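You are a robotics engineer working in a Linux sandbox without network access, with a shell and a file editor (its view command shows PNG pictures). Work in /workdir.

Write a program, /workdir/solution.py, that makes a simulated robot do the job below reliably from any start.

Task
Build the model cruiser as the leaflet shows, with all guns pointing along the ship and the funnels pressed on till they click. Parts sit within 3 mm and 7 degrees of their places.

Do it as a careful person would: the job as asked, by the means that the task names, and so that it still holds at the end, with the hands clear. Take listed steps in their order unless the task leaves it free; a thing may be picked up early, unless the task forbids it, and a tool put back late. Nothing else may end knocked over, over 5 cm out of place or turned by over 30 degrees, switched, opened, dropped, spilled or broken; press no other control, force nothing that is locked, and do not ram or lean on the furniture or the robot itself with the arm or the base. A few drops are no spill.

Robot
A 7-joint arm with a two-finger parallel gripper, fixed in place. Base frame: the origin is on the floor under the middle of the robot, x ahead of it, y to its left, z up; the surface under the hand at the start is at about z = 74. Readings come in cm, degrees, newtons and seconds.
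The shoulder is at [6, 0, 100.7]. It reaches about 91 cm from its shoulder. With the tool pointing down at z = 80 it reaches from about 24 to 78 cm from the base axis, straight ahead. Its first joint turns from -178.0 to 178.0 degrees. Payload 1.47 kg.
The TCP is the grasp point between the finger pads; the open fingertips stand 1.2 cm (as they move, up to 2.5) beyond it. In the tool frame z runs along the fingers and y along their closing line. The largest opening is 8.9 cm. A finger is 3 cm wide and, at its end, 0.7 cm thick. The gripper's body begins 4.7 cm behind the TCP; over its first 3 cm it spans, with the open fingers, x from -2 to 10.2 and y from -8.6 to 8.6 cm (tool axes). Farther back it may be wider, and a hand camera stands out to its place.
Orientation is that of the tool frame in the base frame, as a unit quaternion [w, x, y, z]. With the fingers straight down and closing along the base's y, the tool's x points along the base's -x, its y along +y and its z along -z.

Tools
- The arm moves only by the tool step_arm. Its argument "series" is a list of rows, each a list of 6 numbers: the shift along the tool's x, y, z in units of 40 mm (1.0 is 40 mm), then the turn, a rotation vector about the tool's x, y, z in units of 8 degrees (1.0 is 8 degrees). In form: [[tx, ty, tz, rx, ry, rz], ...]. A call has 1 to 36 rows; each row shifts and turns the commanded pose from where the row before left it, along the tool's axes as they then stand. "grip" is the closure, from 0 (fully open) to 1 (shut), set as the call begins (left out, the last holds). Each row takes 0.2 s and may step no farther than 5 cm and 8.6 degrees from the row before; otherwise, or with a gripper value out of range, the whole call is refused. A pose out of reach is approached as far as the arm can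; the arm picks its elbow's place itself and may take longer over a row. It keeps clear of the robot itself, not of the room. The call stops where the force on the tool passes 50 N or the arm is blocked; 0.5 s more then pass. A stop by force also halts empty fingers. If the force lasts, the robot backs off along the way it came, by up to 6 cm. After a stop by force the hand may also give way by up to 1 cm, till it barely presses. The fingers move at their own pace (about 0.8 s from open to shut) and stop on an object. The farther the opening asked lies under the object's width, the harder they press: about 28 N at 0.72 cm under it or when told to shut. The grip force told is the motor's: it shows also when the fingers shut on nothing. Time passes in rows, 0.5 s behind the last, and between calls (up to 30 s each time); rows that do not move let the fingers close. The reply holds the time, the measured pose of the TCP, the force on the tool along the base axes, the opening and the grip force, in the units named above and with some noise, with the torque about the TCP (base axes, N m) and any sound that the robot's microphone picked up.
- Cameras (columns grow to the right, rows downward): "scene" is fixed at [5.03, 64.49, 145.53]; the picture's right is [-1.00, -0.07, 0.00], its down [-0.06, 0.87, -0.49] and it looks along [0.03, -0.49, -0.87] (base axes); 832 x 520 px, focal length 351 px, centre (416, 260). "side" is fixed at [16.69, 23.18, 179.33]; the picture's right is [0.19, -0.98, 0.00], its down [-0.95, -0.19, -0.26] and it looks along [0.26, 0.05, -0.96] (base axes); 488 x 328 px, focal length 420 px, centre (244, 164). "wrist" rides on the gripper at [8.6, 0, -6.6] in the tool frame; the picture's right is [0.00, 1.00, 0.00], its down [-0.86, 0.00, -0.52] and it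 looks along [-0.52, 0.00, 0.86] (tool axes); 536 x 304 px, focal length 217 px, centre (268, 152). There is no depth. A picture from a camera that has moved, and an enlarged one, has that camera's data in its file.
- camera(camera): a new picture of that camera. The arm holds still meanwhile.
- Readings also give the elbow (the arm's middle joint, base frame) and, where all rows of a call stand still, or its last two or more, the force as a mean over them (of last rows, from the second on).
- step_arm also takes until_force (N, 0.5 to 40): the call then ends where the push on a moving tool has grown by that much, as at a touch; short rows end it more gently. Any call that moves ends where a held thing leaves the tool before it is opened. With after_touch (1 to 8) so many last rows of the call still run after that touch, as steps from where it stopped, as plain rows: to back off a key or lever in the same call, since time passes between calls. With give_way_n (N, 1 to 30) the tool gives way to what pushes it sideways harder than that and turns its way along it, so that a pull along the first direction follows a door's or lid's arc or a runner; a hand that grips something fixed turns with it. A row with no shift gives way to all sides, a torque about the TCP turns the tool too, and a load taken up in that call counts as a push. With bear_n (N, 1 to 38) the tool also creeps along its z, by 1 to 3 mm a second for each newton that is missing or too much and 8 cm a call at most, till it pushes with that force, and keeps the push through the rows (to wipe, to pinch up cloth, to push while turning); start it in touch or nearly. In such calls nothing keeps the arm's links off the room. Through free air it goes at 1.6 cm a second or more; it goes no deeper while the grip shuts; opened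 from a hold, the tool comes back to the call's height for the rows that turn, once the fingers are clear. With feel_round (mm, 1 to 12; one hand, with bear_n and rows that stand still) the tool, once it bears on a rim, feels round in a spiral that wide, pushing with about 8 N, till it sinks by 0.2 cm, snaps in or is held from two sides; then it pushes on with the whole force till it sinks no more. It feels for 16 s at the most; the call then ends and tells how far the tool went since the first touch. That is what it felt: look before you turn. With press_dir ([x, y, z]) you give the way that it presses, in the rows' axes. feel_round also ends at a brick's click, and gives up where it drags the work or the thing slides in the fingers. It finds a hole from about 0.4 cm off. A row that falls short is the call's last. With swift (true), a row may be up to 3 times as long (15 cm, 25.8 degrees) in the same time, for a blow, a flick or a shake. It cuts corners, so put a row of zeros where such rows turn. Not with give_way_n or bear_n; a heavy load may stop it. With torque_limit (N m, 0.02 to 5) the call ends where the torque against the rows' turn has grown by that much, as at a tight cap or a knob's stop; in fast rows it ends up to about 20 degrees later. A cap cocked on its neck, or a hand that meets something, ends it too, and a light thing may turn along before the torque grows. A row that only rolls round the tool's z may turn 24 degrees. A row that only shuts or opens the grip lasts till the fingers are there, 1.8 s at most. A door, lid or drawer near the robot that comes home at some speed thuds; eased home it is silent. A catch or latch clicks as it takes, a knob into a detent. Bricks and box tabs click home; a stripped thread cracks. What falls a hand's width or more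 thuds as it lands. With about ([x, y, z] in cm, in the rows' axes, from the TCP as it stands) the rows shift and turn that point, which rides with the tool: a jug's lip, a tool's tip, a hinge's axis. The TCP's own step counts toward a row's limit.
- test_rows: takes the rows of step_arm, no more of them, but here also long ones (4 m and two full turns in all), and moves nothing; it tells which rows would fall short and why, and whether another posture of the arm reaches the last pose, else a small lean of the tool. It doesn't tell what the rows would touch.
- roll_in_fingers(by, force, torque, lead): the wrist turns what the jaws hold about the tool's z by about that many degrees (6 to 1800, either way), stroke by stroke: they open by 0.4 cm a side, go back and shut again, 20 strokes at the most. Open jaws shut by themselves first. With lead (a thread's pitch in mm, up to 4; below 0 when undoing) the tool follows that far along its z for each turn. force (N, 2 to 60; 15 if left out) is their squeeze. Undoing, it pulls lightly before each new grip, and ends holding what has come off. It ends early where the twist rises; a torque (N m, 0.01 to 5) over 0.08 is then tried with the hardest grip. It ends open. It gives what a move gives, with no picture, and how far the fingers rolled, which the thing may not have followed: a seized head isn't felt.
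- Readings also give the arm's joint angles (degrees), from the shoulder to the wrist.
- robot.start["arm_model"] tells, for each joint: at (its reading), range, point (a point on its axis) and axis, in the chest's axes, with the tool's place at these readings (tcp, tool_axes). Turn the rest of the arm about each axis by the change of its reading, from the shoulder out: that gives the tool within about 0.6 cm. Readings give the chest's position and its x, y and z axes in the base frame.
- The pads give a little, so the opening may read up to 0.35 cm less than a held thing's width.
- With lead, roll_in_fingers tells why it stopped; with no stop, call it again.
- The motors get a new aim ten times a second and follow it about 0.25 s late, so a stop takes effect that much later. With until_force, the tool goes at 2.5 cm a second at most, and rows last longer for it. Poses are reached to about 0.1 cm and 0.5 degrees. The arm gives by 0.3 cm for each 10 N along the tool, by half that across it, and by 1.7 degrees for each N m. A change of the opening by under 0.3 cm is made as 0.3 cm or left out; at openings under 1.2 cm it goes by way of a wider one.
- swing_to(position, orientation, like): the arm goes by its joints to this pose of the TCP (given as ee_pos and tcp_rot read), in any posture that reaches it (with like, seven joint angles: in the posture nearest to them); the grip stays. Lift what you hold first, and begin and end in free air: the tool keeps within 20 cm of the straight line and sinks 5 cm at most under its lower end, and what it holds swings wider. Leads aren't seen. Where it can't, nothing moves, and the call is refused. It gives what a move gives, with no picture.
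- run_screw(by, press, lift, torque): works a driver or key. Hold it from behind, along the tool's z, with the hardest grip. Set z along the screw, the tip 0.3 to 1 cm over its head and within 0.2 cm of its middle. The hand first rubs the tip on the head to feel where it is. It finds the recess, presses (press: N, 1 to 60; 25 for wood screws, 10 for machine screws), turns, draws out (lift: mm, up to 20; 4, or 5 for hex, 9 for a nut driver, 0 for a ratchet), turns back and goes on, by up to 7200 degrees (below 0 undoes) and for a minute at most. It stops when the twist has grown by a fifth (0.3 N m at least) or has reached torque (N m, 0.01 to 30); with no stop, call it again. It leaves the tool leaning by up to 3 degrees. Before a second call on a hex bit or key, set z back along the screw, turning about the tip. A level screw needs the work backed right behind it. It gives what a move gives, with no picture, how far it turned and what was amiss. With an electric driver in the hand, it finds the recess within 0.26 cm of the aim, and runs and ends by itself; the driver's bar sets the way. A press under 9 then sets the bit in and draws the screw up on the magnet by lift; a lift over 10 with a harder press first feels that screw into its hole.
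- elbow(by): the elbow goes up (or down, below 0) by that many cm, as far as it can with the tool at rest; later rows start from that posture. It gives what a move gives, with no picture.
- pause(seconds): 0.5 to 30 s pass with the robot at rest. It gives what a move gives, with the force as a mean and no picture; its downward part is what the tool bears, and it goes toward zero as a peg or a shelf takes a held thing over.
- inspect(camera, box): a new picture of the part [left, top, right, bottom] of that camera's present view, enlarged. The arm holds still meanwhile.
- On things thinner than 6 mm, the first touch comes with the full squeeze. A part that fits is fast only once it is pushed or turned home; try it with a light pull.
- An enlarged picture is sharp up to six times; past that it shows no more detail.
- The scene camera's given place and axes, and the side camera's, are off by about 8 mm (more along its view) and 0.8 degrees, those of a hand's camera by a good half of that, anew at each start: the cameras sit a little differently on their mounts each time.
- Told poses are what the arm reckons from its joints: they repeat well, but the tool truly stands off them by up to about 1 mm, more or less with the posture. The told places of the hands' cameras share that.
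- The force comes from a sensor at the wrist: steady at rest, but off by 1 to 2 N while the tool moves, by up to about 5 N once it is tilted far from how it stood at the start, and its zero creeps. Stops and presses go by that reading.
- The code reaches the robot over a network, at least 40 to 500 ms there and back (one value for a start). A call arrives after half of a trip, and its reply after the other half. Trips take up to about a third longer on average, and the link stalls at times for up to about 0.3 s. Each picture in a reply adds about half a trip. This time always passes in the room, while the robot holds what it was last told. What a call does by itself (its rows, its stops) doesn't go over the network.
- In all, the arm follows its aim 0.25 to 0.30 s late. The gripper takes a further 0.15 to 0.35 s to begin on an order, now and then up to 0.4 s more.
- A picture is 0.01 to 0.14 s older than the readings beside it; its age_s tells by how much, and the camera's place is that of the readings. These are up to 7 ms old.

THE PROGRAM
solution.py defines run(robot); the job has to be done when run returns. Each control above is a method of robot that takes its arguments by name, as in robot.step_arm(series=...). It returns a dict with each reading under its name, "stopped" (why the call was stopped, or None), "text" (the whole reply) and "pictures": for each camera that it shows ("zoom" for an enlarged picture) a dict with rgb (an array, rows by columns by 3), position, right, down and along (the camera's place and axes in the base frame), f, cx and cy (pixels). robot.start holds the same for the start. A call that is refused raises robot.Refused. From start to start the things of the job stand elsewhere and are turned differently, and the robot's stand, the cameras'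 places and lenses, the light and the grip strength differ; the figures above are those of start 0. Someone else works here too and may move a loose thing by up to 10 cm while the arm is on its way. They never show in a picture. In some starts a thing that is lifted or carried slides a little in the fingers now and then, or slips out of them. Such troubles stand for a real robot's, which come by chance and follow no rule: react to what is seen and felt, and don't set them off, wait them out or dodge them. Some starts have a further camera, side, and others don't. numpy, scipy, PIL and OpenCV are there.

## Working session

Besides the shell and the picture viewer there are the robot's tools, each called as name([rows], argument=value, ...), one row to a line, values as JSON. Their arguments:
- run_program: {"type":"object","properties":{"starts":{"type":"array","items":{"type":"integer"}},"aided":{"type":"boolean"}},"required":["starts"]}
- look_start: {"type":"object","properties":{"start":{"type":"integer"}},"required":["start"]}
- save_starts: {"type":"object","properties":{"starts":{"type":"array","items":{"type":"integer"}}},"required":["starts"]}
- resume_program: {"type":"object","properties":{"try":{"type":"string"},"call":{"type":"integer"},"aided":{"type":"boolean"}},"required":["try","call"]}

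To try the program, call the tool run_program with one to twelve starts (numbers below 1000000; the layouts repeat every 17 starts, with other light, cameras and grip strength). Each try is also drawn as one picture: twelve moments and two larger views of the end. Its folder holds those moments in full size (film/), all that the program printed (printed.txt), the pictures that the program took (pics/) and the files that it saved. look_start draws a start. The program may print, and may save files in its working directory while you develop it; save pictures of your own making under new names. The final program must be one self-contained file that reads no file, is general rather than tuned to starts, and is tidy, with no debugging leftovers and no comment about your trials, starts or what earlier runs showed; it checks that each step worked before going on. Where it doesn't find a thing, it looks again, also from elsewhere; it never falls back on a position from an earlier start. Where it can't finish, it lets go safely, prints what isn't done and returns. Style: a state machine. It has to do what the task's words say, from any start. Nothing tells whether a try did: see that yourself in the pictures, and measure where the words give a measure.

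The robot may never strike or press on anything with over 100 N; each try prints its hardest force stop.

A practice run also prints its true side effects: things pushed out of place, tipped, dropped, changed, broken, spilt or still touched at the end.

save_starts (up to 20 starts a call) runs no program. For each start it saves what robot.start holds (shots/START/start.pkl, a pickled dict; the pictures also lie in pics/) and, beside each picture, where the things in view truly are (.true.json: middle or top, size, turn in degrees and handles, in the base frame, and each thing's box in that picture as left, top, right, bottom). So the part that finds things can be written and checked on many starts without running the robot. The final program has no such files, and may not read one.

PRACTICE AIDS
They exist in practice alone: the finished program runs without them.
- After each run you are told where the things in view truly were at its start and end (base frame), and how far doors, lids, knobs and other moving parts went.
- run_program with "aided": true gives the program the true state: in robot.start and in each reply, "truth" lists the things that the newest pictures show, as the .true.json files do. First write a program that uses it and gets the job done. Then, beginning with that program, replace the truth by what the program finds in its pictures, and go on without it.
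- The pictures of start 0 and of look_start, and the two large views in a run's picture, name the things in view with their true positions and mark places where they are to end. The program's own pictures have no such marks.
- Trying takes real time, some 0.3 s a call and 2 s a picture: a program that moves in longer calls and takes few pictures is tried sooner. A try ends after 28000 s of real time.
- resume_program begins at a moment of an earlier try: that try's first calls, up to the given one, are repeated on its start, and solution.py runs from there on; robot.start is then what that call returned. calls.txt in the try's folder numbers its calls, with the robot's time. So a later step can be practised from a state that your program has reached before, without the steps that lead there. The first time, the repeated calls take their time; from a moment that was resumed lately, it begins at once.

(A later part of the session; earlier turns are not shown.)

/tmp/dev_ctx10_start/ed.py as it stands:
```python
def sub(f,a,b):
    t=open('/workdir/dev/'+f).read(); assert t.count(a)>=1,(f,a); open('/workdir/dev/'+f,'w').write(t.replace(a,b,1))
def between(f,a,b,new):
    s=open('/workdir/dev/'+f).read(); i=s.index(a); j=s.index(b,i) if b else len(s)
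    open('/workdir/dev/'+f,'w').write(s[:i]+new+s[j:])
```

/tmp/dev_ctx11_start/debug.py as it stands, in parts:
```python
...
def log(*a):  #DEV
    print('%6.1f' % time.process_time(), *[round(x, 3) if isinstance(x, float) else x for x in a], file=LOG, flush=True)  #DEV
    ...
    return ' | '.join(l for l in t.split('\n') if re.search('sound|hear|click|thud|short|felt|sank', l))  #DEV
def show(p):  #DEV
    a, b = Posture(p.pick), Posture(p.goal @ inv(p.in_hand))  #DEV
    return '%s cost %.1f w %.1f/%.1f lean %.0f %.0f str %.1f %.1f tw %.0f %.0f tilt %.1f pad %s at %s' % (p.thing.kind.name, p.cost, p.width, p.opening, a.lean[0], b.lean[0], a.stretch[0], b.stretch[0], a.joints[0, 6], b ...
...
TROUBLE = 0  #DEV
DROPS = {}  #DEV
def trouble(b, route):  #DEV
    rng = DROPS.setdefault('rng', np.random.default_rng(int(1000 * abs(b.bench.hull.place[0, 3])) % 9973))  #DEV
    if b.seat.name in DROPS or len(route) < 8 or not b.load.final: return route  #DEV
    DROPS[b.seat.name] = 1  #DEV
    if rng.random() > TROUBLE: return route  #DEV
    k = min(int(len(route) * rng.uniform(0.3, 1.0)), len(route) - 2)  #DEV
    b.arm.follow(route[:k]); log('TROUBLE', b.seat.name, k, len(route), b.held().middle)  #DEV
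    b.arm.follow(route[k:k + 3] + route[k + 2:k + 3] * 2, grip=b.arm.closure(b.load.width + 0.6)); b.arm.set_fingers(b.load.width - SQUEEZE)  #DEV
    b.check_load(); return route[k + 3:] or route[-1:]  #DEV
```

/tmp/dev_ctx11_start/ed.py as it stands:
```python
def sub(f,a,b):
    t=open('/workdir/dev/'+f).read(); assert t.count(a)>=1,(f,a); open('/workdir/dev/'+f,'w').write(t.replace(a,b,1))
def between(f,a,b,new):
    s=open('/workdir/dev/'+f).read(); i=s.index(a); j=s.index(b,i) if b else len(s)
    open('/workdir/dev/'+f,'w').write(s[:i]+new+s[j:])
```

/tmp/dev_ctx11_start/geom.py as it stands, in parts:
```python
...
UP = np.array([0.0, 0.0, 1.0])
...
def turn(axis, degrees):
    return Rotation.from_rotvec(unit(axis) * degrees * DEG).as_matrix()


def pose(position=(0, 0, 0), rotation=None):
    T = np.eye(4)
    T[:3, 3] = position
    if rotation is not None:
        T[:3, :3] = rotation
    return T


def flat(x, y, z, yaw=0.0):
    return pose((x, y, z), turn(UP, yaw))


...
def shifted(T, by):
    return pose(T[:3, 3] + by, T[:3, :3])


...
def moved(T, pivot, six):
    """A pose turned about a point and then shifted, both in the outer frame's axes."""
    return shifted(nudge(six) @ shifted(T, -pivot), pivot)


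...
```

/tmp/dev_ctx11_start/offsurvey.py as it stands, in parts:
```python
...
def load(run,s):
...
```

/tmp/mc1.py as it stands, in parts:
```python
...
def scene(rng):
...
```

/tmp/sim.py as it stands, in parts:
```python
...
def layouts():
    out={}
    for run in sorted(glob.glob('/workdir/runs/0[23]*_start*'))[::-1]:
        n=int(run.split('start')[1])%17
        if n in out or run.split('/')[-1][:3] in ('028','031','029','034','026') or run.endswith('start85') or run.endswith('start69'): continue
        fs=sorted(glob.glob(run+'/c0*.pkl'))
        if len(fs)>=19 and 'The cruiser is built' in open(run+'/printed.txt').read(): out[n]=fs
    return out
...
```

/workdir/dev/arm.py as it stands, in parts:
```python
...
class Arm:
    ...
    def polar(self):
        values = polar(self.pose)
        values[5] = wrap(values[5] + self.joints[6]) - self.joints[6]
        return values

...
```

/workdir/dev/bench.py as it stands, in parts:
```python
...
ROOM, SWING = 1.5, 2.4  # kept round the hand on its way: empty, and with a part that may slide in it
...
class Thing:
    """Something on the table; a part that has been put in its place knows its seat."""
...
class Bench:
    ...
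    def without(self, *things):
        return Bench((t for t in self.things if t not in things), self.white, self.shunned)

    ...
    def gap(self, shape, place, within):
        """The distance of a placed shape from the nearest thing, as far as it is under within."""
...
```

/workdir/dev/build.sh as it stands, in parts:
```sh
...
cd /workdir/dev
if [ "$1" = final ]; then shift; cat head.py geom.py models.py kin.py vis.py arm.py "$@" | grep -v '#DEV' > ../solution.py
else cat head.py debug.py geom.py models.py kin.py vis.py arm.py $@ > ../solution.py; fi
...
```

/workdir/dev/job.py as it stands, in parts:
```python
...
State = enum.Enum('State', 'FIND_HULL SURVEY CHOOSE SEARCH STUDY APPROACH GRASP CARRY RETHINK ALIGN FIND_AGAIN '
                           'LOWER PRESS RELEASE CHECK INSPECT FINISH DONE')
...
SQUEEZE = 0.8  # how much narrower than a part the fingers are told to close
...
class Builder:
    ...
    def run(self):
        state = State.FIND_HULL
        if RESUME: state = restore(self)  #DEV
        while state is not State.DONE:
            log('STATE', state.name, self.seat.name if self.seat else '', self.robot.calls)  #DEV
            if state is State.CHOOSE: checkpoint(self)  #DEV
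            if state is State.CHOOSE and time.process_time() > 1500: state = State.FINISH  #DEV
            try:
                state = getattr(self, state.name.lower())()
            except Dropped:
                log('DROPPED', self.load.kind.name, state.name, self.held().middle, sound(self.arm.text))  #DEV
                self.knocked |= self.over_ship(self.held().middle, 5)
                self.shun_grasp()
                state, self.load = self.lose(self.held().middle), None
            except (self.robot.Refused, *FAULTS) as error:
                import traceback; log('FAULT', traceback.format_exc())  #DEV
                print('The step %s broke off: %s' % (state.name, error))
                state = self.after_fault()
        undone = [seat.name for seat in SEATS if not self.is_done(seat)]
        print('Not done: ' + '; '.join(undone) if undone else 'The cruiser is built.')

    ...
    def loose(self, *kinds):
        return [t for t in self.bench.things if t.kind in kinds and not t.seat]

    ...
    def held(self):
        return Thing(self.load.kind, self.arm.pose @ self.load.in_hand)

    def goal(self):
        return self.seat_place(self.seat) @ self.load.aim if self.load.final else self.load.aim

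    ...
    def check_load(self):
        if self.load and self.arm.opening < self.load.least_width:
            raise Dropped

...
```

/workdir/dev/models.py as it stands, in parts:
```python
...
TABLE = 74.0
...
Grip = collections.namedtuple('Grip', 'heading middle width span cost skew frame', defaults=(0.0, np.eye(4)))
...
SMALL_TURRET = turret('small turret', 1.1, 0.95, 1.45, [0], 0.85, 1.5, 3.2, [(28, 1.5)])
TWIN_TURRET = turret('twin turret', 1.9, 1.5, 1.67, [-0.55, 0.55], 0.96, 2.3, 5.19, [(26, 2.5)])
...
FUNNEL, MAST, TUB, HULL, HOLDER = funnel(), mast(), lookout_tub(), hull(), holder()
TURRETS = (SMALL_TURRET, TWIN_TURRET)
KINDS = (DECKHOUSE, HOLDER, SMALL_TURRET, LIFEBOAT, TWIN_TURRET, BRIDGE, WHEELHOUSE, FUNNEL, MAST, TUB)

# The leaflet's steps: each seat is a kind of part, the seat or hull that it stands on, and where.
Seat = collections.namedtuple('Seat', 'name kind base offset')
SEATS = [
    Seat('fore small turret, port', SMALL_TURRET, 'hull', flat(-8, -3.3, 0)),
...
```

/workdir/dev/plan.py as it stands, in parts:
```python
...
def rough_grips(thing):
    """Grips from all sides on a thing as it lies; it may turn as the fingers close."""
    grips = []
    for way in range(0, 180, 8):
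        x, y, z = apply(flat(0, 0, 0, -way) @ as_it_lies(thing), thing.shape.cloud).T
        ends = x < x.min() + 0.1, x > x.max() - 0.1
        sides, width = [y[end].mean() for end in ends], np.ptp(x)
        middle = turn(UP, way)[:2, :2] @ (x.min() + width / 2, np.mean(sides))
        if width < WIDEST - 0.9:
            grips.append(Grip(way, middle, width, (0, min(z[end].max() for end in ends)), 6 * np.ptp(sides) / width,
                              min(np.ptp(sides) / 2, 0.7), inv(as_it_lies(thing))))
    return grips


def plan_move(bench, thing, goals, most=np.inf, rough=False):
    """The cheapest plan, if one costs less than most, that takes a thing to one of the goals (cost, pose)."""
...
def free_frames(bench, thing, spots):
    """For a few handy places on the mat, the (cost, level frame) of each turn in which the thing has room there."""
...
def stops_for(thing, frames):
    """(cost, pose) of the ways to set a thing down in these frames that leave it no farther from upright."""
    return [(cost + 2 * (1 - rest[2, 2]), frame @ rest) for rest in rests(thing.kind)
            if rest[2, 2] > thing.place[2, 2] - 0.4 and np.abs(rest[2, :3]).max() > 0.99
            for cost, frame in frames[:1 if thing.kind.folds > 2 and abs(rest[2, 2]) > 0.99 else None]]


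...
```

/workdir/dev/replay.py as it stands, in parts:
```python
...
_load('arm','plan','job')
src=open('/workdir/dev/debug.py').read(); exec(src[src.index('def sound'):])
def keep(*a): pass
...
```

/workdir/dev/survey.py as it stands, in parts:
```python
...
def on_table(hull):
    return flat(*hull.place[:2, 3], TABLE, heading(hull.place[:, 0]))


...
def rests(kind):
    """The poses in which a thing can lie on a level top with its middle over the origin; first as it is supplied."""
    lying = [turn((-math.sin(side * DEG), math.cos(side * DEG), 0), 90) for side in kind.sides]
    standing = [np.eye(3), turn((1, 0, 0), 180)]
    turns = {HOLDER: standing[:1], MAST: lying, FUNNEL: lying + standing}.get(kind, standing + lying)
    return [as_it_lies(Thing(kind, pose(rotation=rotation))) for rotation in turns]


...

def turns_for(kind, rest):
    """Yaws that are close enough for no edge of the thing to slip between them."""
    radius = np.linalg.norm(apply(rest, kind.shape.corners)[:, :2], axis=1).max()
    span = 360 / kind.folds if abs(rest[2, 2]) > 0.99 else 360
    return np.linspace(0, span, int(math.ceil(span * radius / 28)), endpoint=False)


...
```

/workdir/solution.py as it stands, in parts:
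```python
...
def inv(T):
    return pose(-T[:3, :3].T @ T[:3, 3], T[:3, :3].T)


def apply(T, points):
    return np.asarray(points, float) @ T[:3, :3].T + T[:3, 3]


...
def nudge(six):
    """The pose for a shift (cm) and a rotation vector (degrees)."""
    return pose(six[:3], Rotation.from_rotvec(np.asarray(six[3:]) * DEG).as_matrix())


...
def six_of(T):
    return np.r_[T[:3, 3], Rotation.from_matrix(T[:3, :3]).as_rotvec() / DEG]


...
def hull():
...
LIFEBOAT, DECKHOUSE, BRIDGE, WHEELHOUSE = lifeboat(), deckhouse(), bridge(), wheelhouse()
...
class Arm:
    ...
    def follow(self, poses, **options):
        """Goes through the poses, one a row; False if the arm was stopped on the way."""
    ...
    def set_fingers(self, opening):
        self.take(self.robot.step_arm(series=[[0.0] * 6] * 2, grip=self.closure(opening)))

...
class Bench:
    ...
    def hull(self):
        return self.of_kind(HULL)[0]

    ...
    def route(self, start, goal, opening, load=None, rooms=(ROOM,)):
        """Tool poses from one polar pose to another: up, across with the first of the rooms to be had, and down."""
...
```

View /workdir/runs/038_start107/film.png

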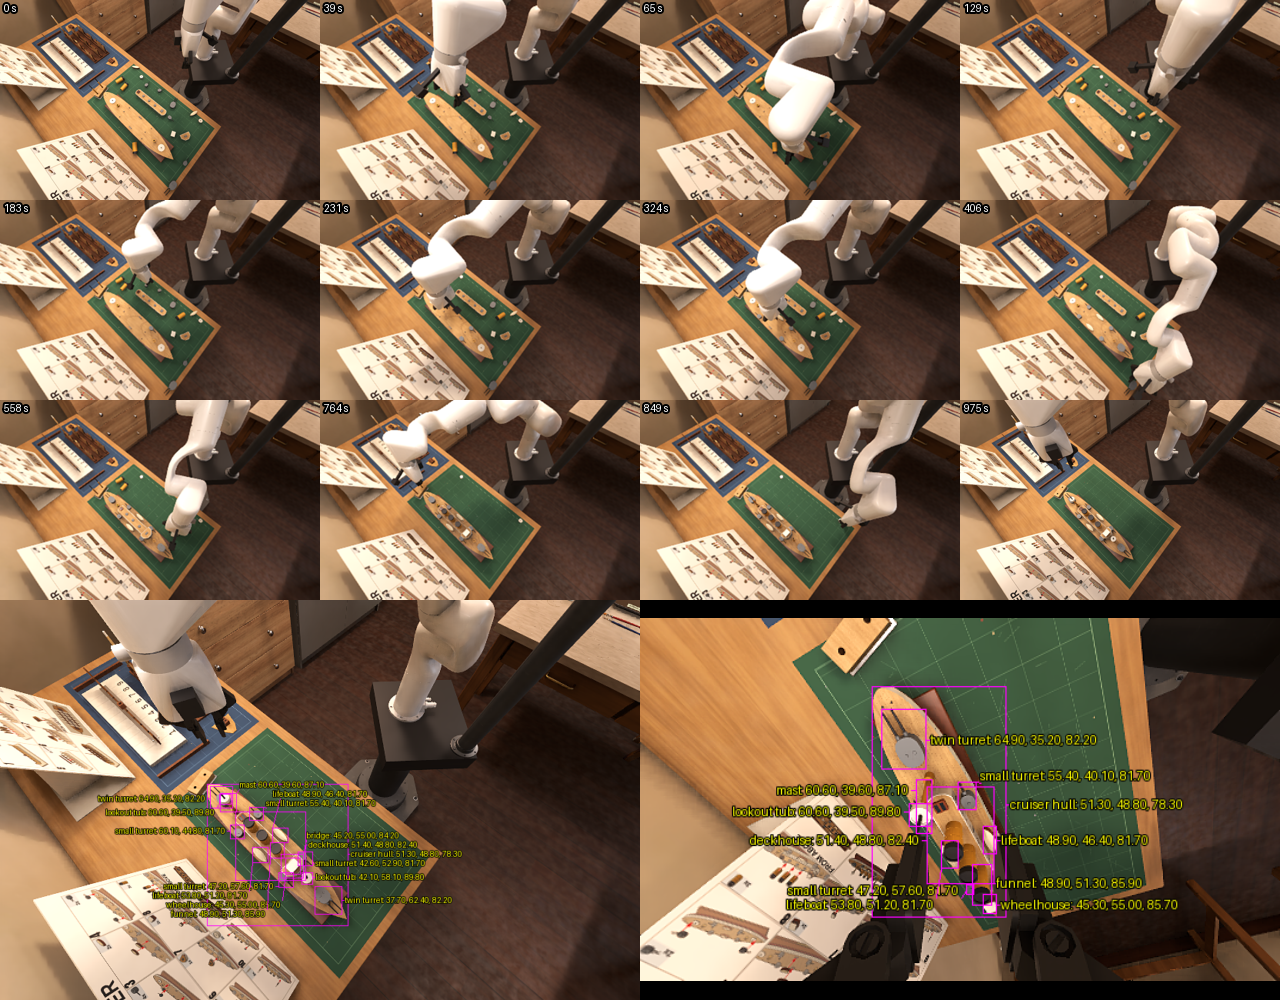

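```bash
cd /workdir && for s in 105 110 119 120; do echo == $s; grep -n -B16 'DROPPED deckhouse' runs/038_start$s/log.txt | grep -v 'kept\|dump\|STATE' | cut -c1-190; grep 'PLAN deckhouse' runs/038_start$s/log.txt | cut -c1-200; done; grep -h 'DROPPED' runs/03[0236]_*/log.txt | cut -c1-80
```

```text
== 105
587-  47.4    . [41.88 44.12 78.32] w 7.63 0.1 F [-0.5  0.3  0.4] j [ 39.  33.  13. 104. -10.  44.  10.]  
588-  47.4    . [41.92 44.13 78.34] w 5.88 27.6 F [-0.6 -0.1  0.4] j [ 39.  33.  13. 104. -10.  44.  10.]  
589-  47.4 GRIP 5.88 5.88 27.6 [-0.   -0.05  0.03]
590-  47.4 LIFT [array([0. , 0. , 3.5])]
591-  47.4    . [41.86 44.11 81.8 ] w 5.88 27.7 F [ 0.   0.2 -0.4] j [ 38.  30.  14. 104.  -9.  48.   9.]  
593-  47.5    . [50.45 49.66 89.98] w 5.88 27.8 F [-0.5  0.2 -0.2] j [40. 44. 13. 65. -9. 71.  8.]  
595-  47.5    . [50.42 49.66 90.  ] w 5.88 27.7 F [-0.6  0.1 -0.3] j [40. 44. 13. 65. -9. 71.  8.]  
597-  47.7 HELD deckhouse 0.835 [ 0.02  0.01 -0.01 -0.08  0.16  0.09 -0.  ]
598-  48.2 SHIP 0.804 [ 0.03  0.01 -0.02 -0.07 -0.03  0.14  0.  ]
599-  48.3 BASE 0.813 [-0.   -0.   -0.01 -0.01 -0.   -0.   -0.  ]
601-  48.3 ERROR 0.058 [ 0.06  0.02  3.55  0.6   0.09 -0.21]
602-  48.3    . [50.38 49.69 86.5 ] w 4.75 0.2 F [-0.8  0.6  0.1] j [ 41.  46.  13.  67. -10.  68.   8.] stopped in row 8: the held thing left the tool; the commanded pose is now the measure
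603:  48.3 DROPPED deckhouse ALIGN [51.28 48.78 83.55] 
  47.2 PLAN deckhouse cost 7.0 w 5.9/7.6 lean 0 0 str 49.4 59.8 tw 3 3 tilt 0.0 pad [-0.   1.3  4.3] at [42.79 43.33 75.45] True
== 110
540-  55.1    . [ 55.32 -11.67 100.47] w 7.6 0.0 F [0.2 0.4 0. ] j [-11.   6.  -3. 104.   1.  70. 103.]  
541-  55.2    . [45.61 -5.93 83.27] w 7.6 0.1 F [-0.2  0.4  0. ] j [ -4.  -0.  -4. 142.  -0.  39.  -6.]  
542-  55.2    . [45.61 -5.93 83.33] w 7.6 0.1 F [0.  0.5 0.1] j [ -4.  -0.  -4. 142.  -0.  39.  -6.]  
543-  55.2    . [45.61 -5.93 83.33] w 7.6 0.1 F [-0.1  0.5  0. ] j [ -4.  -0.  -4. 142.  -0.  39.  -6.]  
544-  55.3 SEEN 0.726 0.771 [-0.   -0.03  0.08  0.08 -0.18 -0.16  0.01]
547-  55.3    . [45.65 -6.05 80.87] w 7.6 0.1 F [ 0.1  0.2 -0.1] j [ -4.   3.  -4. 143.   0.  34.  -6.]  
548-  55.3    . [45.69 -6.04 78.3 ] w 7.6 0.1 F [0.3 0.5 0.2] j [ -5.   8.  -4. 143.   1.  29.  -7.]  
549-  55.3    . [45.69 -6.04 78.34] w 5.88 21.8 F [-0.1  0.5  0.9] j [ -5.   7.  -4. 143.   1.  29.  -7.]  
550-  55.3 GRIP 5.88 5.88 21.8 [-0.06 -0.03  0.  ]
551-  55.3 LIFT [array([0. , 0. , 3.5])]
552-  55.3    . [45.69 -6.04 81.86] w 5.88 21.8 F [ 0.   0.4 -1. ] j [ -4.   2.  -4. 142.   0.  36.  -6.]  
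554-  55.4    . [51.51 -3.06 90.02] w 5.0 0.1 F [ 0.3  0.2 -0.3] j [ -2.   2.  -2. 126.   1.  52.  -3.] stopped in row 8: the held thing left the tool; the commanded pose is now the measured
555:  55.4 DROPPED deckhouse CARRY [51.54  0.21 87.1 ] heard: thud
  55.1 PLAN deckhouse cost 7.4 w 5.9/7.6 lean 0 0 str 32.6 43.2 tw -6 -0 tilt 0.0 pad [ 0.  -3.3  4.3] at [45.8  -2.73 75.33] True
  72.7 PLAN deckhouse cost 9.2 w 5.9/7.6 lean 3 0 str 33.5 43.2 tw -13 -0 tilt 0.0 pad [ 0.  -3.3  4.3] at [48.03 -1.58 75.45] True
== 119
632-  52.0 PLAN deckhouse cost 1.4 w 3.9/5.6 lean 0 0 str 39.6 55.4 tw -100 -86 tilt 0.0 pad [0.  0.  3.8] at [37.43 35.01 75.44] True
634-  52.0    . [ 57.39  35.73 100.53] w 5.52 0.1 F [ 0.  -0.5  0.2] j [ 54.  35. -30.  67.  16.  82.  96.]  
635-  52.0    . [37.44 34.98 91.53] w 5.52 0.1 F [-0.1 -0.6  0.1] j [  52.    4.   -4.  122.   -0.   55. -100.]  
636-  52.0    . [37.5  35.05 82.89] w 5.52 0.1 F [ 0.  -0.5  0.1] j [  55.   12.   -7.  127.    2.   41. -102.]  
637-  52.0    . [37.45 35.09 82.94] w 5.52 0.1 F [-0.1 -0.6  0.2] j [  55.   12.   -7.  127.    2.   41. -102.]  
638-  52.0    . [37.45 35.09 82.93] w 5.52 0.1 F [ 0.  -0.5  0.2] j [  55.   12.   -7.  127.    2.   41. -102.]  
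639-  52.1 SEEN 0.793 0.868 [ 0.01 -0.07 -0.08  0.07  0.05  0.02  0.  ]
642-  52.1    . [37.45 34.94 80.44] w 5.52 0.1 F [ 0.1 -0.6  0.1] j [  54.   15.   -6.  128.    3.   37. -103.]  
643-  52.1    . [37.49 34.94 77.79] w 5.52 0.1 F [ 0.  -0.6  0.1] j [  54.   18.   -6.  128.    3.   33. -102.]  
644-  52.1    . [37.48 34.93 77.79] w 3.84 27.5 F [-0.2 -0.6  0.2] j [  54.   18.   -6.  128.    3.   33. -102.]  
645-  52.1 GRIP 3.84 3.88 27.5 [ 0.04 -0.01 -0.01]
646-  52.1 LIFT [array([0. , 0. , 3.5])]
647-  52.1    . [37.47 34.96 81.25] w 3.08 0.1 F [-0.3 -0.9  0. ] j [  54.   14.   -6.  127.    2.   39. -102.] stopped in row 5: the held thing left the tool; the commanded pose is now the 
648:  52.1 DROPPED deckhouse GRASP [37.43 34.96 78.82] 
  52.0 PLAN deckhouse cost 1.4 w 3.9/5.6 lean 0 0 str 39.6 55.4 tw -100 -86 tilt 0.0 pad [0.  0.  3.8] at [37.43 35.01 75.44] True
  62.3 PLAN deckhouse cost 1.5 w 3.9/5.6 lean 1 0 str 38.8 55.4 tw 84 94 tilt 0.0 pad [0.  0.  3.8] at [37.29 34.58 75.39] True
== 120
574-  54.5 PLAN deckhouse cost 9.2 w 5.9/7.6 lean 15 15 str 50.1 62.0 tw -3 16 tilt 0.0 pad [-1.8 -3.3  4.3] at [42.01 51.72 75.26] True
576-  54.5    . [56.02 48.03 99.65] w 7.56 0.1 F [-0.1  0.4 -0.1] j [ 54.  42. -25.  58.  29.  76. 118.]  
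577-  54.5    . [44.27 49.34 83.4 ] w 7.56 0.1 F [-0.1  0.5 -0.3] j [ 59.  29.  -7. 105.   8.  31.  -8.]  
578-  54.5    . [44.25 49.34 83.37] w 7.56 0.1 F [-0.2  0.4 -0.4] j [ 59.  29.  -7. 105.   8.  31.  -8.]  
579-  54.5    . [44.25 49.34 83.37] w 7.56 0.0 F [-0.2  0.4 -0.4] j [ 59.  29.  -7. 105.   8.  31.  -8.]  
580-  55.9 SEEN 0.689 0.744 [ 0.08  0.1  -0.16  0.19  0.01 -0.1   0.02]
583-  55.9    . [44.76 49.92 80.85] w 7.56 0.0 F [ 0.1  0.5 -0.2] j [ 58.  33.  -7. 103.   8.  29.  -7.]  
584-  55.9    . [45.17 50.43 78.28] w 7.56 0.1 F [-0.4  0.4 -0.2] j [ 57.  37.  -6. 102.   9.  26.  -8.]  
585-  55.9    . [45.19 50.55 78.62] w 5.89 25.5 F [-0.5  0.3  3.2] j [ 58.  37.  -6. 102.   8.  27.  -8.]  
586-  55.9 GRIP 5.89 5.88 25.5 [-0.2   0.    0.25]
587-  55.9 LIFT [array([0. , 0. , 3.5])]
588-  55.9    . [45.12 50.4  81.73] w 4.98 0.1 F [-0.3  0.5 -0.6] j [ 58.  33.  -6. 102.   8.  30.  -7.] stopped in row 5: the held thing left the tool; the commanded pose is now the measure
589:  55.9 DROPPED deckhouse GRASP [42.03 51.68 78.21] 
  54.5 PLAN deckhouse cost 9.2 w 5.9/7.6 lean 15 15 str 50.1 62.0 tw -3 16 tilt 0.0 pad [-1.8 -3.3  4.3] at [42.01 51.72 75.26] True
  79.5 PLAN deckhouse cost 11.0 w 5.9/7.6 lean 16 15 str 49.7 62.0 tw -2 16 tilt 0.0 pad [-1.8 -3.3  4.3] at [42.14 51.89 75.34] True
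  50.4 DROPPED deckhouse CARRY [43.99 48.71 87.14] 
  73.7 DROPPED deckhouse GRASP [42.23 51.91 76.47] 
  94.6 DROPPED deckhouse GRASP [44.12 55.06 77.42] 
 114.4 DROPPED deckhouse GRASP [44.01 55.29 76.5 ] 
 134.6 DROPPED deckhouse GRASP [44.24 55.55 77.2 ] 
 209.7 DROPPED deckhouse GRASP [44.16 55.84 76.53] 
 242.8 DROPPED deckhouse GRASP [44.04 55.82 76.92] 
 270.9 DROPPED deckhouse GRASP [44.03 55.83 76.62] 
  52.0 DROPPED deckhouse LOWER [51.96 52.82 82.97] 
  83.7 DROPPED deckhouse CARRY [51.93 52.77 86.61] 
 110.4 DROPPED deckhouse LOWER [51.97 52.83 83.13] 
 141.1 DROPPED deckhouse GRASP [51.88 52.78 84.06] 
 175.0 DROPPED deckhouse LOWER [51.99 52.72 82.95] 
 207.7 DROPPED deckhouse LOWER [52.   52.81 83.01] 
  78.2 DROPPED deckhouse GRASP [38.9  42.7  78.85] 
```

```bash
cd /workdir && cat dev/rs; for s in 105 110 119 120 103 106 107 108 109 111 113 114; do echo -n "$s: "; grep 'STATE CHOOSE\|PLAN deckhouse' runs/038_start$s/log.txt | grep -B1 'PLAN deckhouse' | cut -c1-130 | head -2 | tr '\n' ' '; echo; done; grep -h -A3 'DROPPED deckhouse' runs/02[89]*/log.txt runs/03[17]*/log.txt | grep DROPPED; grep -h 'STUDIED deckhouse' runs/0[23]*/log.txt
```

```text
#!/usr/bin/env python3
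# rs run call [extra modules]: build solution.py so that it resumes from that checkpoint
import sys,glob,os
f=glob.glob(f'/workdir/runs/{sys.argv[1]}/c{int(sys.argv[2]):04d}.pkl')[0]
os.system('/workdir/dev/build.sh bench.py survey.py plan.py job.py '+' '.join(sys.argv[3:]))
s=open('/workdir/solution.py').read().replace('RESUME = None','RESUME = %r'%open(f,'rb').read()); open('/workdir/solution.py','w').write(s)
105:   46.7 STATE CHOOSE deckhouse 260   47.2 PLAN deckhouse cost 7.0 w 5.9/7.6 lean 0 0 str 49.4 59.8 tw 3 3 tilt 0.0 pad [-0.   1.3  4.3] at [42.79 43.33 75.45] True 
110:   54.5 STATE CHOOSE deckhouse 236   55.1 PLAN deckhouse cost 7.4 w 5.9/7.6 lean 0 0 str 32.6 43.2 tw -6 -0 tilt 0.0 pad [ 0.  -3.3  4.3] at [45.8  -2.73 75.33] True 
119:   51.7 STATE CHOOSE deckhouse 283   52.0 PLAN deckhouse cost 1.4 w 3.9/5.6 lean 0 0 str 39.6 55.4 tw -100 -86 tilt 0.0 pad [0.  0.  3.8] at [37.43 35.01 75.44] True 
120:   54.3 STATE CHOOSE deckhouse 256   54.5 PLAN deckhouse cost 9.2 w 5.9/7.6 lean 15 15 str 50.1 62.0 tw -3 16 tilt 0.0 pad [-1.8 -3.3  4.3] at [42.01 51.72 75.26] Tr 
103:   41.9 STATE CHOOSE deckhouse 237   42.1 PLAN deckhouse cost 9.2 w 5.9/7.6 lean 15 15 str 50.1 62.0 tw -3 15 tilt 0.0 pad [-1.8 -3.3  4.3] at [42.12 51.82 75.45] Tr 
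106:   90.1 STATE CHOOSE deckhouse 270   90.4 PLAN deckhouse cost 1.3 w 3.9/5.6 lean 0 0 str 45.3 59.8 tw -72 -83 tilt 0.0 pad [0.  0.  3.8] at [39.46 40.96 75.54] True 
107:   49.1 STATE CHOOSE deckhouse 258   49.3 PLAN deckhouse cost 1.3 w 3.9/5.6 lean 0 0 str 44.3 59.7 tw -93 -88 tilt 0.0 pad [0.  0.  3.8] at [43.8  35.8  75.43] True 
108:   17.2 STATE CHOOSE  35   20.3 PLAN deckhouse cost 3.8 w 3.9/4.8 lean 0 0 str 51.2 46.5 tw -78 -99 tilt 0.0 pad [0.4 0.  3.8] at [43.75 45.19 75.39] False 
109:   52.1 STATE CHOOSE deckhouse 271   52.5 PLAN deckhouse cost 7.0 w 5.9/7.6 lean 0 0 str 48.9 59.7 tw -9 -1 tilt 0.0 pad [ 0.  -3.3  4.3] at [45.87 39.66 75.43] True 
111:   59.9 STATE CHOOSE deckhouse 242   60.5 PLAN deckhouse cost 7.0 w 5.9/7.6 lean 0 0 str 44.6 55.3 tw 12 8 tilt 0.0 pad [-0.   1.3  4.3] at [36.91 41.75 75.35] True 
113:   74.9 STATE CHOOSE deckhouse 287   75.1 PLAN deckhouse cost 1.3 w 3.9/5.6 lean 0 0 str 46.5 60.0 tw -75 -84 tilt 0.0 pad [0.  0.  3.8] at [39.83 42.2  75.47] True 
114:   74.2 STATE CHOOSE deckhouse 260   77.4 PLAN deckhouse cost 10.6 w 5.9/7.6 lean 0 0 str 44.1 38.8 tw -3 -11 tilt 0.0 pad [-0.  -1.3  4.3] at [46.14 32.14 75.38] Fa 
 327.7 DROPPED deckhouse CARRY [55.87  3.24 87.02] 
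 139.1 DROPPED deckhouse CARRY [44.27 48.73 87.04] 
1099.0 DROPPED deckhouse CARRY [49.68 50.56 86.95] 
1126.3 DROPPED deckhouse LOWER [49.6  50.79 83.42] 
1222.3 DROPPED deckhouse LOWER [49.54 50.7  83.43] 
 137.0 DROPPED deckhouse CARRY [47.73 52.44 86.98] 
 120.8 DROPPED deckhouse CARRY [55.18 47.45 87.06] 
  89.9 STUDIED deckhouse 0.703 0.761 [42.59 48.63 83.36] [-0.   -0.76  0.65]
 181.0 STUDIED deckhouse 0.784 0.822 [45.37 49.38 83.86] [-0.   -0.01  1.  ]
  86.4 STUDIED deckhouse 0.743 0.792 [42.6  52.39 75.34] [-0.    0.02  1.  ]
 109.3 STUDIED deckhouse 0.761 0.798 [44.12 55.35 75.31] [-0.01  0.03  1.  ]
 129.2 STUDIED deckhouse 0.75 0.788 [44.29 55.68 75.29] [-0.    0.02  1.  ]
 163.0 STUDIED deckhouse 0.766 0.803 [44.2  55.64 75.31] [-0.    0.02  1.  ]
 208.8 STUDIED deckhouse 0.746 0.789 [44.25 55.75 75.34] [-0.01  0.03  1.  ]
 237.9 STUDIED deckhouse 0.758 0.798 [44.18 55.81 75.31] [-0.01  0.03  1.  ]
 266.0 STUDIED deckhouse 0.747 0.788 [44.11 55.88 75.36] [-0.    0.03  1.  ]
 297.4 STUDIED deckhouse 0.751 0.802 [44.1  55.96 75.29] [-0.01  0.03  1.  ]
  79.4 STUDIED deckhouse 0.799 0.822 [51.9  52.82 82.45] [-0. -0.  1.]
 101.9 STUDIED deckhouse 0.799 0.821 [51.88 52.75 82.43] [-0. -0.  1.]
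 135.6 STUDIED deckhouse 0.793 0.82 [51.91 52.76 82.44] [-0.  0.  1.]
 166.8 STUDIED deckhouse 0.762 0.787 [51.93 52.82 82.41] [0.   0.01 1.  ]
 201.0 STUDIED deckhouse 0.794 0.818 [51.91 52.8  82.45] [-0. -0.  1.]
 232.9 STUDIED deckhouse 0.785 0.806 [51.94 52.76 82.46] [0. 0. 1.]
  96.4 STUDIED deckhouse 0.688 0.762 [38.65 42.42 75.38] [-0.01  0.02  1.  ]
  67.5 STUDIED deckhouse 0.753 0.786 [48.03 -1.58 75.45] [-0.    0.06  1.  ]
  62.1 STUDIED deckhouse 0.767 0.813 [37.29 34.58 75.39] [-0.    0.01  1.  ]
  78.0 STUDIED deckhouse 0.683 0.739 [42.14 51.89 75.34] [-0.    0.02  1.  ]
```

```bash
cd /workdir && python3 - <<'E'
exec(open('dev/ed.py').read())
sub('debug.py',"""def trouble(b, route):  #DEV
""","""DROP_Y, STOP_AT = None, None  #DEV
def trouble(b, route):  #DEV
    if DROP_Y is not None:  #DEV
        if b.seat.name in DROPS or not b.load.final or b.seat.kind is not DECKHOUSE: return route  #DEV
        ys = [abs(apply(inv(b.bench.hull.place) @ T @ b.load.in_hand, b.load.kind.shape.middle)[1]) for T in route]  #DEV
        k = next((k for k, y in enumerate(ys) if y < DROP_Y), None)  #DEV
        if not k: return route  #DEV
        DROPS[b.seat.name] = 1  #DEV
        mid = route[k - 1] @ nudge(six_of(inv(route[k - 1]) @ route[k]) * (ys[k - 1] - DROP_Y) / (ys[k - 1] - ys[k]))  #DEV
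        b.arm.follow(route[:k] + [mid]); log('TROUBLE', b.seat.name, k, len(route), apply(inv(b.bench.hull.place), b.held().middle))  #DEV
        b.arm.set_fingers(b.load.width + 0.6); b.arm.set_fingers(b.load.width - SQUEEZE)  #DEV
        b.check_load(); return route[k:]  #DEV
""")
sub('job.py',"""            if state is State.CHOOSE and time.process_time() > 1500""","""            if STOP_AT and state is State.APPROACH and self.seat.name == STOP_AT and self.final: state = State.FINISH  #DEV
            if state is State.CHOOSE and time.process_time() > 1500""")
E
cat > dev/dy <<'E'
#!/bin/bash
# dy run call y : resume build that drops the deckhouse y cm from the centre line and stops at the bridge
cd /workdir; dev/rs $1 $2; sed -i "s/^TROUBLE = 0 /TROUBLE = 1 /; s/^DROP_Y, STOP_AT = None, None/DROP_Y, STOP_AT = $3, 'bridge'/" solution.py
E
chmod +x dev/dy; dev/dy 038_start107 258 4.5; grep -n '^TROUBLE\|^DROP_Y' solution.py; sed -n 255,262p runs/038_start107/calls.txt | cut -c1-100
```

```text
2441 ../solution.py
80:TROUBLE = 1  #DEV
82:DROP_Y, STOP_AT = 4.5, 'bridge'  #DEV
255 447.8 s inspect
256 451.4 s step_arm
257 452.5 s pause
258 452.6 s inspect
259 455.6 s step_arm
260 463.5 s step_arm
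261 464.9 s step_arm
262 466.0 s step_arm
```

resume_program(try="038_start107", call=258, aided=true)

```text
start 107: the program ran to its end; ended at 3574 s after 1292 calls; force stops 0; side effects: none; picture: runs/039_start107/film.png
truly, at the start (base frame, cm): cruiser hull middle [51.3, 48.8, 78.3], turned -45.0 degrees; small turret middle [32.6, 46.1, 74.7], turned -48.0 degrees; small turret middle [26.7, 67.9, 74.7], turned 46.0 degrees; small turret middle [45.5, 23.2, 74.7], turned 51.0 degrees; small turret middle [37.2, 27.9, 74.7], turned 11.0 degrees; twin turret middle [35.4, 78.5, 74.8], turned -140.0 degrees; lifeboat middle [19.4, 43.5, 74.7], turned 28.0 degrees; twin turret middle [30.0, 36.6, 74.8], turned 59.0 degrees; lifeboat middle [53.2, 9.9, 74.7], turned 168.0 degrees; deckhouse middle [43.8, 35.9, 75.4], turned -43.0 degrees; bridge middle [25.6, 56.1, 75.0], turned -71.0 degrees; wheelhouse middle [32.1, 54.5, 74.9], turned -21.0 degrees; mast middle [72.5, 25.3, 80.5], turned -29.0 degrees; lookout tub middle [49.3, 17.8, 74.6], turned 157.0 degrees; mast middle [74.8, 29.5, 80.5], turned -29.0 degrees; lookout tub middle [16.2, 47.9, 74.6], turned 82.0 degrees
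truly, at the end (base frame, cm): cruiser hull middle [51.3, 48.8, 78.3], turned -45.0 degrees; small turret middle [42.6, 52.9, 81.7], turned -45.0 degrees; small turret middle [60.0, 44.8, 81.7], turned 136.0 degrees; small turret middle [47.2, 57.6, 81.7], turned -46.0 degrees; small turret middle [55.4, 40.1, 81.7], turned 135.0 degrees; twin turret middle [64.9, 35.2, 82.2], turned 135.0 degrees; lifeboat middle [53.7, 51.2, 81.7], turned -45.0 degrees; twin turret middle [37.7, 62.4, 82.2], turned -45.0 degrees; lifeboat middle [48.9, 46.4, 81.7], turned -45.0 degrees; deckhouse middle [39.7, 35.0, 75.9], turned 134.0 degrees; bridge middle [25.6, 56.1, 75.0], turned -71.0 degrees; wheelhouse middle [32.1, 54.5, 74.9], turned -21.0 degrees; lookout tub middle [60.6, 39.5, 89.8], turned -28.0 degrees; mast middle [60.6, 39.6, 87.1], turned -75.0 degrees; lookout tub middle [42.1, 58.1, 89.8], turned 155.0 degrees; funnel middle [27.1, 44.9, 75.2], turned 123.0 degrees
Not done: deckhouse; bridge; wheelhouse; fore funnel; middle funnel; aft funnel
```

```bash
cd /workdir; dev/b; grep 'TROUBLE\|DROPPED\|STUDIED\|PLAN\|MISSED\|GIVEN\|FAULT\|WRONG\|GRIP\|NO ROUTE' runs/039_start107/log.txt | cut -c1-170 | head -70; tail -3 runs/039_start107/log.txt | cut -c1-200
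```

```text
2441 ../solution.py
   6.0 PLAN deckhouse cost 1.3 w 3.9/5.6 lean 0 0 str 44.3 59.7 tw -93 -88 tilt 0.0 pad [0.  0.  3.8] at [43.8  35.8  75.43] True
   6.2 GRIP 3.84 3.88 22.8 [-0.    0.    0.12]
   6.2 TROUBLE deckhouse 4 7 [ 1.52 -4.48  6.04]
   6.2 DROPPED deckhouse CARRY [49.23 44.55 87.02] 
  28.7 STUDIED deckhouse 0.803 0.827 [38.34 34.57 75.95] [-0.  1. -0.]
  32.8 PLAN deckhouse cost 20.0 w 7.1/8.8 lean 0 0 str 39.9 41.1 tw -76 119 tilt 90.0 pad [0.7 1.1 0.7] at [38.34 34.57 75.95] False
  32.9 GRIP 2.99 7.116 27.6 [0.   0.04 0.1 ]
  41.2 STUDIED deckhouse 0.797 0.842 [40.06 34.87 75.96] [0. 1. 0.]
  42.7 PLAN deckhouse cost 20.2 w 7.1/8.8 lean 0 0 str 41.0 41.0 tw 95 94 tilt 90.0 pad [-0.6  1.3  0.7] at [40.06 34.87 75.96] False
  42.9 GRIP 2.76 7.131 27.8 [-0.04  0.07 -0.05]
  51.3 STUDIED deckhouse 0.738 0.788 [39.87 34.84 75.86] [-0.  1.  0.]
  52.5 PLAN deckhouse cost 19.3 w 7.5/8.9 lean 0 0 str 40.9 41.1 tw 79 92 tilt 90.0 pad [-0.6  1.3  0.6] at [39.87 34.84 75.86] False
  52.6 GRIP 2.76 7.497 27.2 [ 0.05 -0.06  0.04]
  60.8 STUDIED deckhouse 0.734 0.782 [39.99 34.84 75.85] [0. 1. 0.]
  62.1 PLAN deckhouse cost 19.2 w 7.5/8.9 lean 0 0 str 41.0 41.1 tw 79 92 tilt 90.0 pad [-0.6  1.3  0.6] at [39.99 34.84 75.85] False
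  62.2 GRIP 2.76 7.505 27.8 [0.03 0.03 0.15]
  70.3 STUDIED deckhouse 0.724 0.776 [39.77 34.98 75.94] [0.   1.   0.01]
  71.5 PLAN deckhouse cost 19.9 w 7.2/8.9 lean 0 0 str 41.0 41.2 tw 80 93 tilt 90.0 pad [-0.6  1.3  0.7] at [39.77 34.98 75.94] False
  71.6 GRIP 2.76 7.23 27.9 [ 0.01 -0.06  0.03]
  80.2 STUDIED deckhouse 0.746 0.799 [40.03 34.78 75.91] [-0.  1.  0.]
  81.3 PLAN deckhouse cost 18.9 w 7.6/8.9 lean 0 0 str 41.0 41.1 tw -101 -88 tilt 90.0 pad [ 0.6 -1.3  0.6] at [40.03 34.78 75.91] False
  81.5 GRIP 2.81 7.634 27.6 [ 0.01 -0.04 -0.06]
  89.9 STUDIED deckhouse 0.704 0.753 [39.82 34.99 75.96] [-0.  1.  0.]
  91.1 PLAN deckhouse cost 20.1 w 7.1/8.8 lean 2 3 str 41.2 41.7 tw 109 123 tilt 90.0 pad [0.8 1.1 0.6] at [39.82 34.99 75.96] False
  91.2 GRIP 2.97 7.07 28.2 [-0.    0.03  0.06]
  99.9 STUDIED deckhouse 0.793 0.839 [40.01 35.1  75.92] [ 0.  1. -0.]
 101.4 PLAN deckhouse cost 19.7 w 7.2/8.9 lean 2 3 str 41.8 41.7 tw 124 123 tilt 90.0 pad [0.7 1.1 0.9] at [40.01 35.1  75.92] False
 101.5 GRIP 2.97 7.24 28.0 [0.03 0.05 0.07]
 110.3 STUDIED deckhouse 0.748 0.786 [39.87 34.53 75.89] [0. 1. 0.]
 112.4 PLAN deckhouse cost 22.3 w 6.0/7.7 lean 2 3 str 41.9 41.9 tw 132 121 tilt 90.0 pad [1.2 1.2 0.8] at [39.87 34.53 75.89] False
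 112.5 GRIP 2.76 6.025 27.4 [-0.01 -0.06 -0.02]
 121.5 STUDIED deckhouse 0.747 0.785 [39.91 34.72 75.91] [ 0.  1. -0.]
 123.5 PLAN deckhouse cost 20.1 w 7.1/8.8 lean 2 3 str 41.7 41.6 tw 132 123 tilt 90.0 pad [0.8 1.1 0.6] at [39.91 34.72 75.91] False
 123.6 GRIP 2.97 7.078 28.0 [-0.09 -0.01  0.08]
 132.8 STUDIED deckhouse 0.792 0.838 [40.02 35.08 76.  ] [ 0.  1. -0.]
 134.4 PLAN deckhouse cost 20.3 w 7.0/8.7 lean 3 3 str 41.9 41.7 tw 124 122 tilt 90.0 pad [0.8 1.1 0.7] at [40.02 35.08 76.  ] False
 134.5 GRIP 2.97 6.971 27.7 [-0.    0.    0.05]
 144.3 STUDIED deckhouse 0.797 0.842 [39.95 35.14 75.92] [0. 1. 0.]
 145.8 PLAN deckhouse cost 20.3 w 7.1/8.8 lean 0 0 str 41.1 41.0 tw -84 -86 tilt 90.0 pad [ 0.6 -1.3  0.7] at [39.95 35.14 75.92] False
 145.9 GRIP 2.76 7.083 28.2 [-0.05 -0.02 -0.  ]
 154.5 STUDIED deckhouse 0.737 0.79 [40.   34.77 75.87] [0. 1. 0.]
 155.7 PLAN deckhouse cost 18.8 w 7.7/8.9 lean 0 0 str 41.0 41.1 tw -101 -88 tilt 90.0 pad [ 0.6 -1.2  0.6] at [40.   34.77 75.87] False
 155.8 GRIP 2.76 7.705 27.6 [ 0.01  0.03 -0.03]
 164.1 STUDIED deckhouse 0.71 0.762 [39.92 34.91 76.03] [0.   1.   0.01]
 165.2 PLAN deckhouse cost 20.3 w 7.1/8.8 lean 0 0 str 41.0 41.1 tw -101 -87 tilt 90.0 pad [ 0.6 -1.3  0.7] at [39.92 34.91 76.03] False
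 165.3 GRIP 2.76 7.111 27.7 [ 0.03 -0.04  0.01]
 173.5 STUDIED deckhouse 0.744 0.794 [39.94 34.94 75.86] [-0.  1.  0.]
 174.6 PLAN deckhouse cost 19.1 w 7.6/8.9 lean 0 0 str 41.1 41.0 tw -101 -88 tilt 90.0 pad [ 0.6 -1.3  0.6] at [39.94 34.94 75.86] False
 174.7 GRIP 2.76 7.552 28.1 [ 0.02 -0.03  0.02]
 183.3 STUDIED deckhouse 0.723 0.776 [39.88 34.92 75.92] [0. 1. 0.]
 184.5 PLAN deckhouse cost 19.8 w 7.3/8.9 lean 0 0 str 41.0 41.1 tw -101 -87 tilt 90.0 pad [ 0.6 -1.3  0.7] at [39.88 34.92 75.92] False
 184.6 GRIP 2.76 7.278 27.9 [-0.01  0.02  0.04]
 192.9 STUDIED deckhouse 0.733 0.787 [40.01 34.83 75.98] [0. 1. 0.]
 194.1 PLAN deckhouse cost 18.8 w 7.7/8.9 lean 0 0 str 41.0 41.1 tw -101 -88 tilt 90.0 pad [ 0.6 -1.2  0.6] at [40.01 34.83 75.98] False
 194.2 GRIP 2.76 7.684 28.2 [ 0.02 -0.06  0.06]
 202.7 STUDIED deckhouse 0.701 0.751 [39.95 34.72 75.84] [-0.  1.  0.]
 203.8 PLAN deckhouse cost 20.0 w 7.2/8.9 lean 0 0 str 40.9 41.1 tw 79 93 tilt 90.0 pad [-0.6  1.3  0.7] at [39.95 34.72 75.84] False
 203.9 GRIP 2.81 7.206 27.3 [0.   0.02 0.07]
 211.8 STUDIED deckhouse 0.735 0.786 [39.99 34.81 75.93] [0. 1. 0.]
 212.9 PLAN deckhouse cost 18.9 w 7.6/8.9 lean 0 0 str 41.0 41.1 tw 79 92 tilt 90.0 pad [-0.6  1.3  0.6] at [39.99 34.81 75.93] False
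 213.0 GRIP 2.76 7.635 27.8 [0.09 0.01 0.03]
 221.8 STUDIED deckhouse 0.72 0.771 [39.99 34.86 75.98] [-0.  1.  0.]
 223.1 PLAN deckhouse cost 20.2 w 7.1/8.8 lean 0 0 str 41.1 41.0 tw 79 93 tilt 90.0 pad [-0.6  1.3  0.7] at [39.99 34.86 75.98] False
 223.2 GRIP 2.81 7.12 27.3 [-0.03  0.09  0.02]
 232.4 STUDIED deckhouse 0.734 0.787 [40.04 34.82 75.91] [0. 1. 0.]
 233.6 PLAN deckhouse cost 19.0 w 7.6/8.9 lean 0 0 str 41.1 41.1 tw 79 92 tilt 90.0 pad [-0.6  1.3  0.6] at [40.04 34.82 75.91] False
 233.8 GRIP 2.76 7.6 27.6 [-0.01  0.07  0.01]
 242.8 STUDIED deckhouse 0.736 0.79 [39.84 34.78 75.96] [0.   1.   0.01]
 244.1 PLAN deckhouse cost 19.4 w 7.4/8.9 lean 0 0 str 40.9 41.2 tw -101 -87 tilt 90.0 pad [ 0.6 -1.3  0.7] at [39.84 34.78 75.96] False
 244.2 GRIP 2.81 7.43 28.3 [ 0.03 -0.05  0.01]
 402.6 STATE CHOOSE  1290
 402.6 STATE FINISH  1290
 402.6    . [ 59.31  31.62 105.98] w 2.97 0.0 F [-1.2 -0.1 -0.1] j [35. 32. -7. 57.  4. 90. 99.]  
```

```bash
cd /workdir
grep -c FETCH runs/039_start107/log.txt; grep FETCH runs/039_start107/log.txt | head -3; ls runs/039_start107/c*.pkl | head -4
python3 - <<'E'
exec(open('dev/ed.py').read())
sub('plan.py',"""    \"\"\"Grips from all sides on a thing as it lies; it may turn as the fingers close.\"\"\"
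    grips = []
""","""    \"\"\"Grips from all sides on a thing as it lies; it may turn as the fingers close.\"\"\"
    grips = CAPSIZED_GRIPS * is_capsized(thing)
""")
sub('models.py',"""TURRETS = (SMALL_TURRET, TWIN_TURRET)
""","""TURRETS = (SMALL_TURRET, TWIN_TURRET)

# A deckhouse on its side is taken by its foot and its deck, one that is upside down by an end.
CAPSIZED_GRIPS = [Grip(90, (0, 1.1 * side), 2.19, (0.85, 1.94), 0.0, 0.0, pose(rotation=turn((1, 0, 0), 90 * side)))
                  for side in (-1, 1)] + [Grip(90, (8.8 * side, 0), 3.88, (0, 2.19), 2.0) for side in (-1, 1)]
""")
sub('survey.py',"""def turns_for(""","""def is_capsized(thing):
    return thing.kind is DECKHOUSE and thing.place[2, 2] < 0.5


def turns_for(""")
s=open('dev/plan.py').read().rstrip('\n')+'''


def teeters(kind, frames):
    """(cost, pose) of the ways to hold a part on an edge of its foot so that, let go, it drops into one of the frames."""
    rest, (length, width) = rests(kind)[0], kind.shape.high[:2]
    leans = [(0.0, (0, width * side, 0), (-45 * side, 0)) for side in (-1, 1)]
    leans += [(degrees / 5, (length * side, 0, 0), (0, degrees * side)) for side in (-1, 1) for degrees in (58, 66, 74)]
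    return [(cost + extra, frame @ moved(rest, np.array(edge), (0, 0, 0, *tilt, 0)))
            for cost, frame in frames for extra, edge, tilt in leans]


def plan_righting(bench, thing, spots):
    """A plan that tips a capsized part back onto its foot, or else one that turns it on the mat so that this can be done."""
    places, kind = free_frames(bench, thing, spots), thing.kind
    for frames in places:
        plan = plan_move(bench, thing, teeters(kind, frames), rough=True)
        if plan:
            return plan
    for frames in places[:2]:
        stops = [(cost, place) for cost, place in stops_for(thing, frames) if place[2, :3] @ thing.place[2, :3] > 0.7
                 and plan_move(bench.without(thing), Thing(kind, place), teeters(kind, frames), rough=True)]
        plan = plan_move(bench, thing, stops) or plan_move(bench, thing, stops, rough=True)
        if plan:
            return plan
    return None


'''
open('dev/plan.py','w').write(s)
E
cat > /tmp/rt.py <<'E'
__name__='x'; exec(open('/tmp/sim.py').read())
src=open('/workdir/dev/debug.py').read(); exec(src[src.index('def show'):src.index('KEPT = ')])
L=layouts()
for seed in range(int(sys.argv[1]),int(sys.argv[2]),2):
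    rng=np.random.default_rng(seed); n=sorted(L)[seed%len(L)]
    B=next(b for b in map(builder,L[n]) if b.seat and b.seat.kind is DECKHOUSE)
    t=B.loose(DECKHOUSE)[0]; scene=B.bench.without(t); k=[1,1,2,3][seed//2%4]
    for _ in range(200):
        P=on_table(B.bench.hull)@flat(rng.normal(0,2),-rng.uniform(8,20),0,rng.normal(0,10))@rests(DECKHOUSE)[k]
        if scene.gap(t.shape,P,0.3)>=0.3: break
    t.place=P; t0=time.process_time()
    p=plan_righting(B.bench,t,B.spots); t1=time.process_time()-t0
    out=''
    if p:
        load=(t.shape,p.in_hand); sc=B.bench.without(t)
        r=sc.route(polar(shifted(p.pick,3.5*UP)),polar(shifted(p.goal@inv(p.in_hand),2.2*UP)),p.width,load,(2*SWING,SWING,ROOM))
        out=show(p)+' route %s'%(r and (len(r),round(max(T[2,3] for T in r)-TABLE)),)
    print(seed,'L%d'%n,'rest',k,apply(inv(B.bench.hull.place),t.middle).round(1)[:2],'%.0fs'%t1,out,flush=True)
E
(timeout 280 python3 /tmp/rt.py 0 16 > /tmp/c0.txt 2>&1 &) ; timeout 280 python3 /tmp/rt.py 1 16 > /tmp/c1.txt 2>&1; while pgrep -f rt.py >/dev/null; do sleep 2; done; cat /tmp/c0.txt /tmp/c1.txt | sed 's/np.float64//g' | cut -c1-220
```

```text
19
  32.8 FETCH deckhouse None None True
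  42.7 FETCH deckhouse None None True
  52.5 FETCH deckhouse None None True
runs/039_start107/c0000.pkl
runs/039_start107/c0009.pkl
runs/039_start107/c0042.pkl
runs/039_start107/c0051.pkl
Traceback (most recent call last):
  File "/tmp/rt.py", line 12, in <module>
    p=plan_righting(B.bench,t,B.spots); t1=time.process_time()-t0
  File "plan", line 276, in plan_righting
  File "plan", line 120, in plan_move
  File "plan", line 105, in rough_grips
TypeError: can't multiply sequence by non-int of type 'numpy.bool'
Traceback (most recent call last):
  File "/tmp/rt.py", line 12, in <module>
    p=plan_righting(B.bench,t,B.spots); t1=time.process_time()-t0
  File "plan", line 276, in plan_righting
  File "plan", line 120, in plan_move
  File "plan", line 105, in rough_grips
TypeError: can't multiply sequence by non-int of type 'numpy.bool'
```

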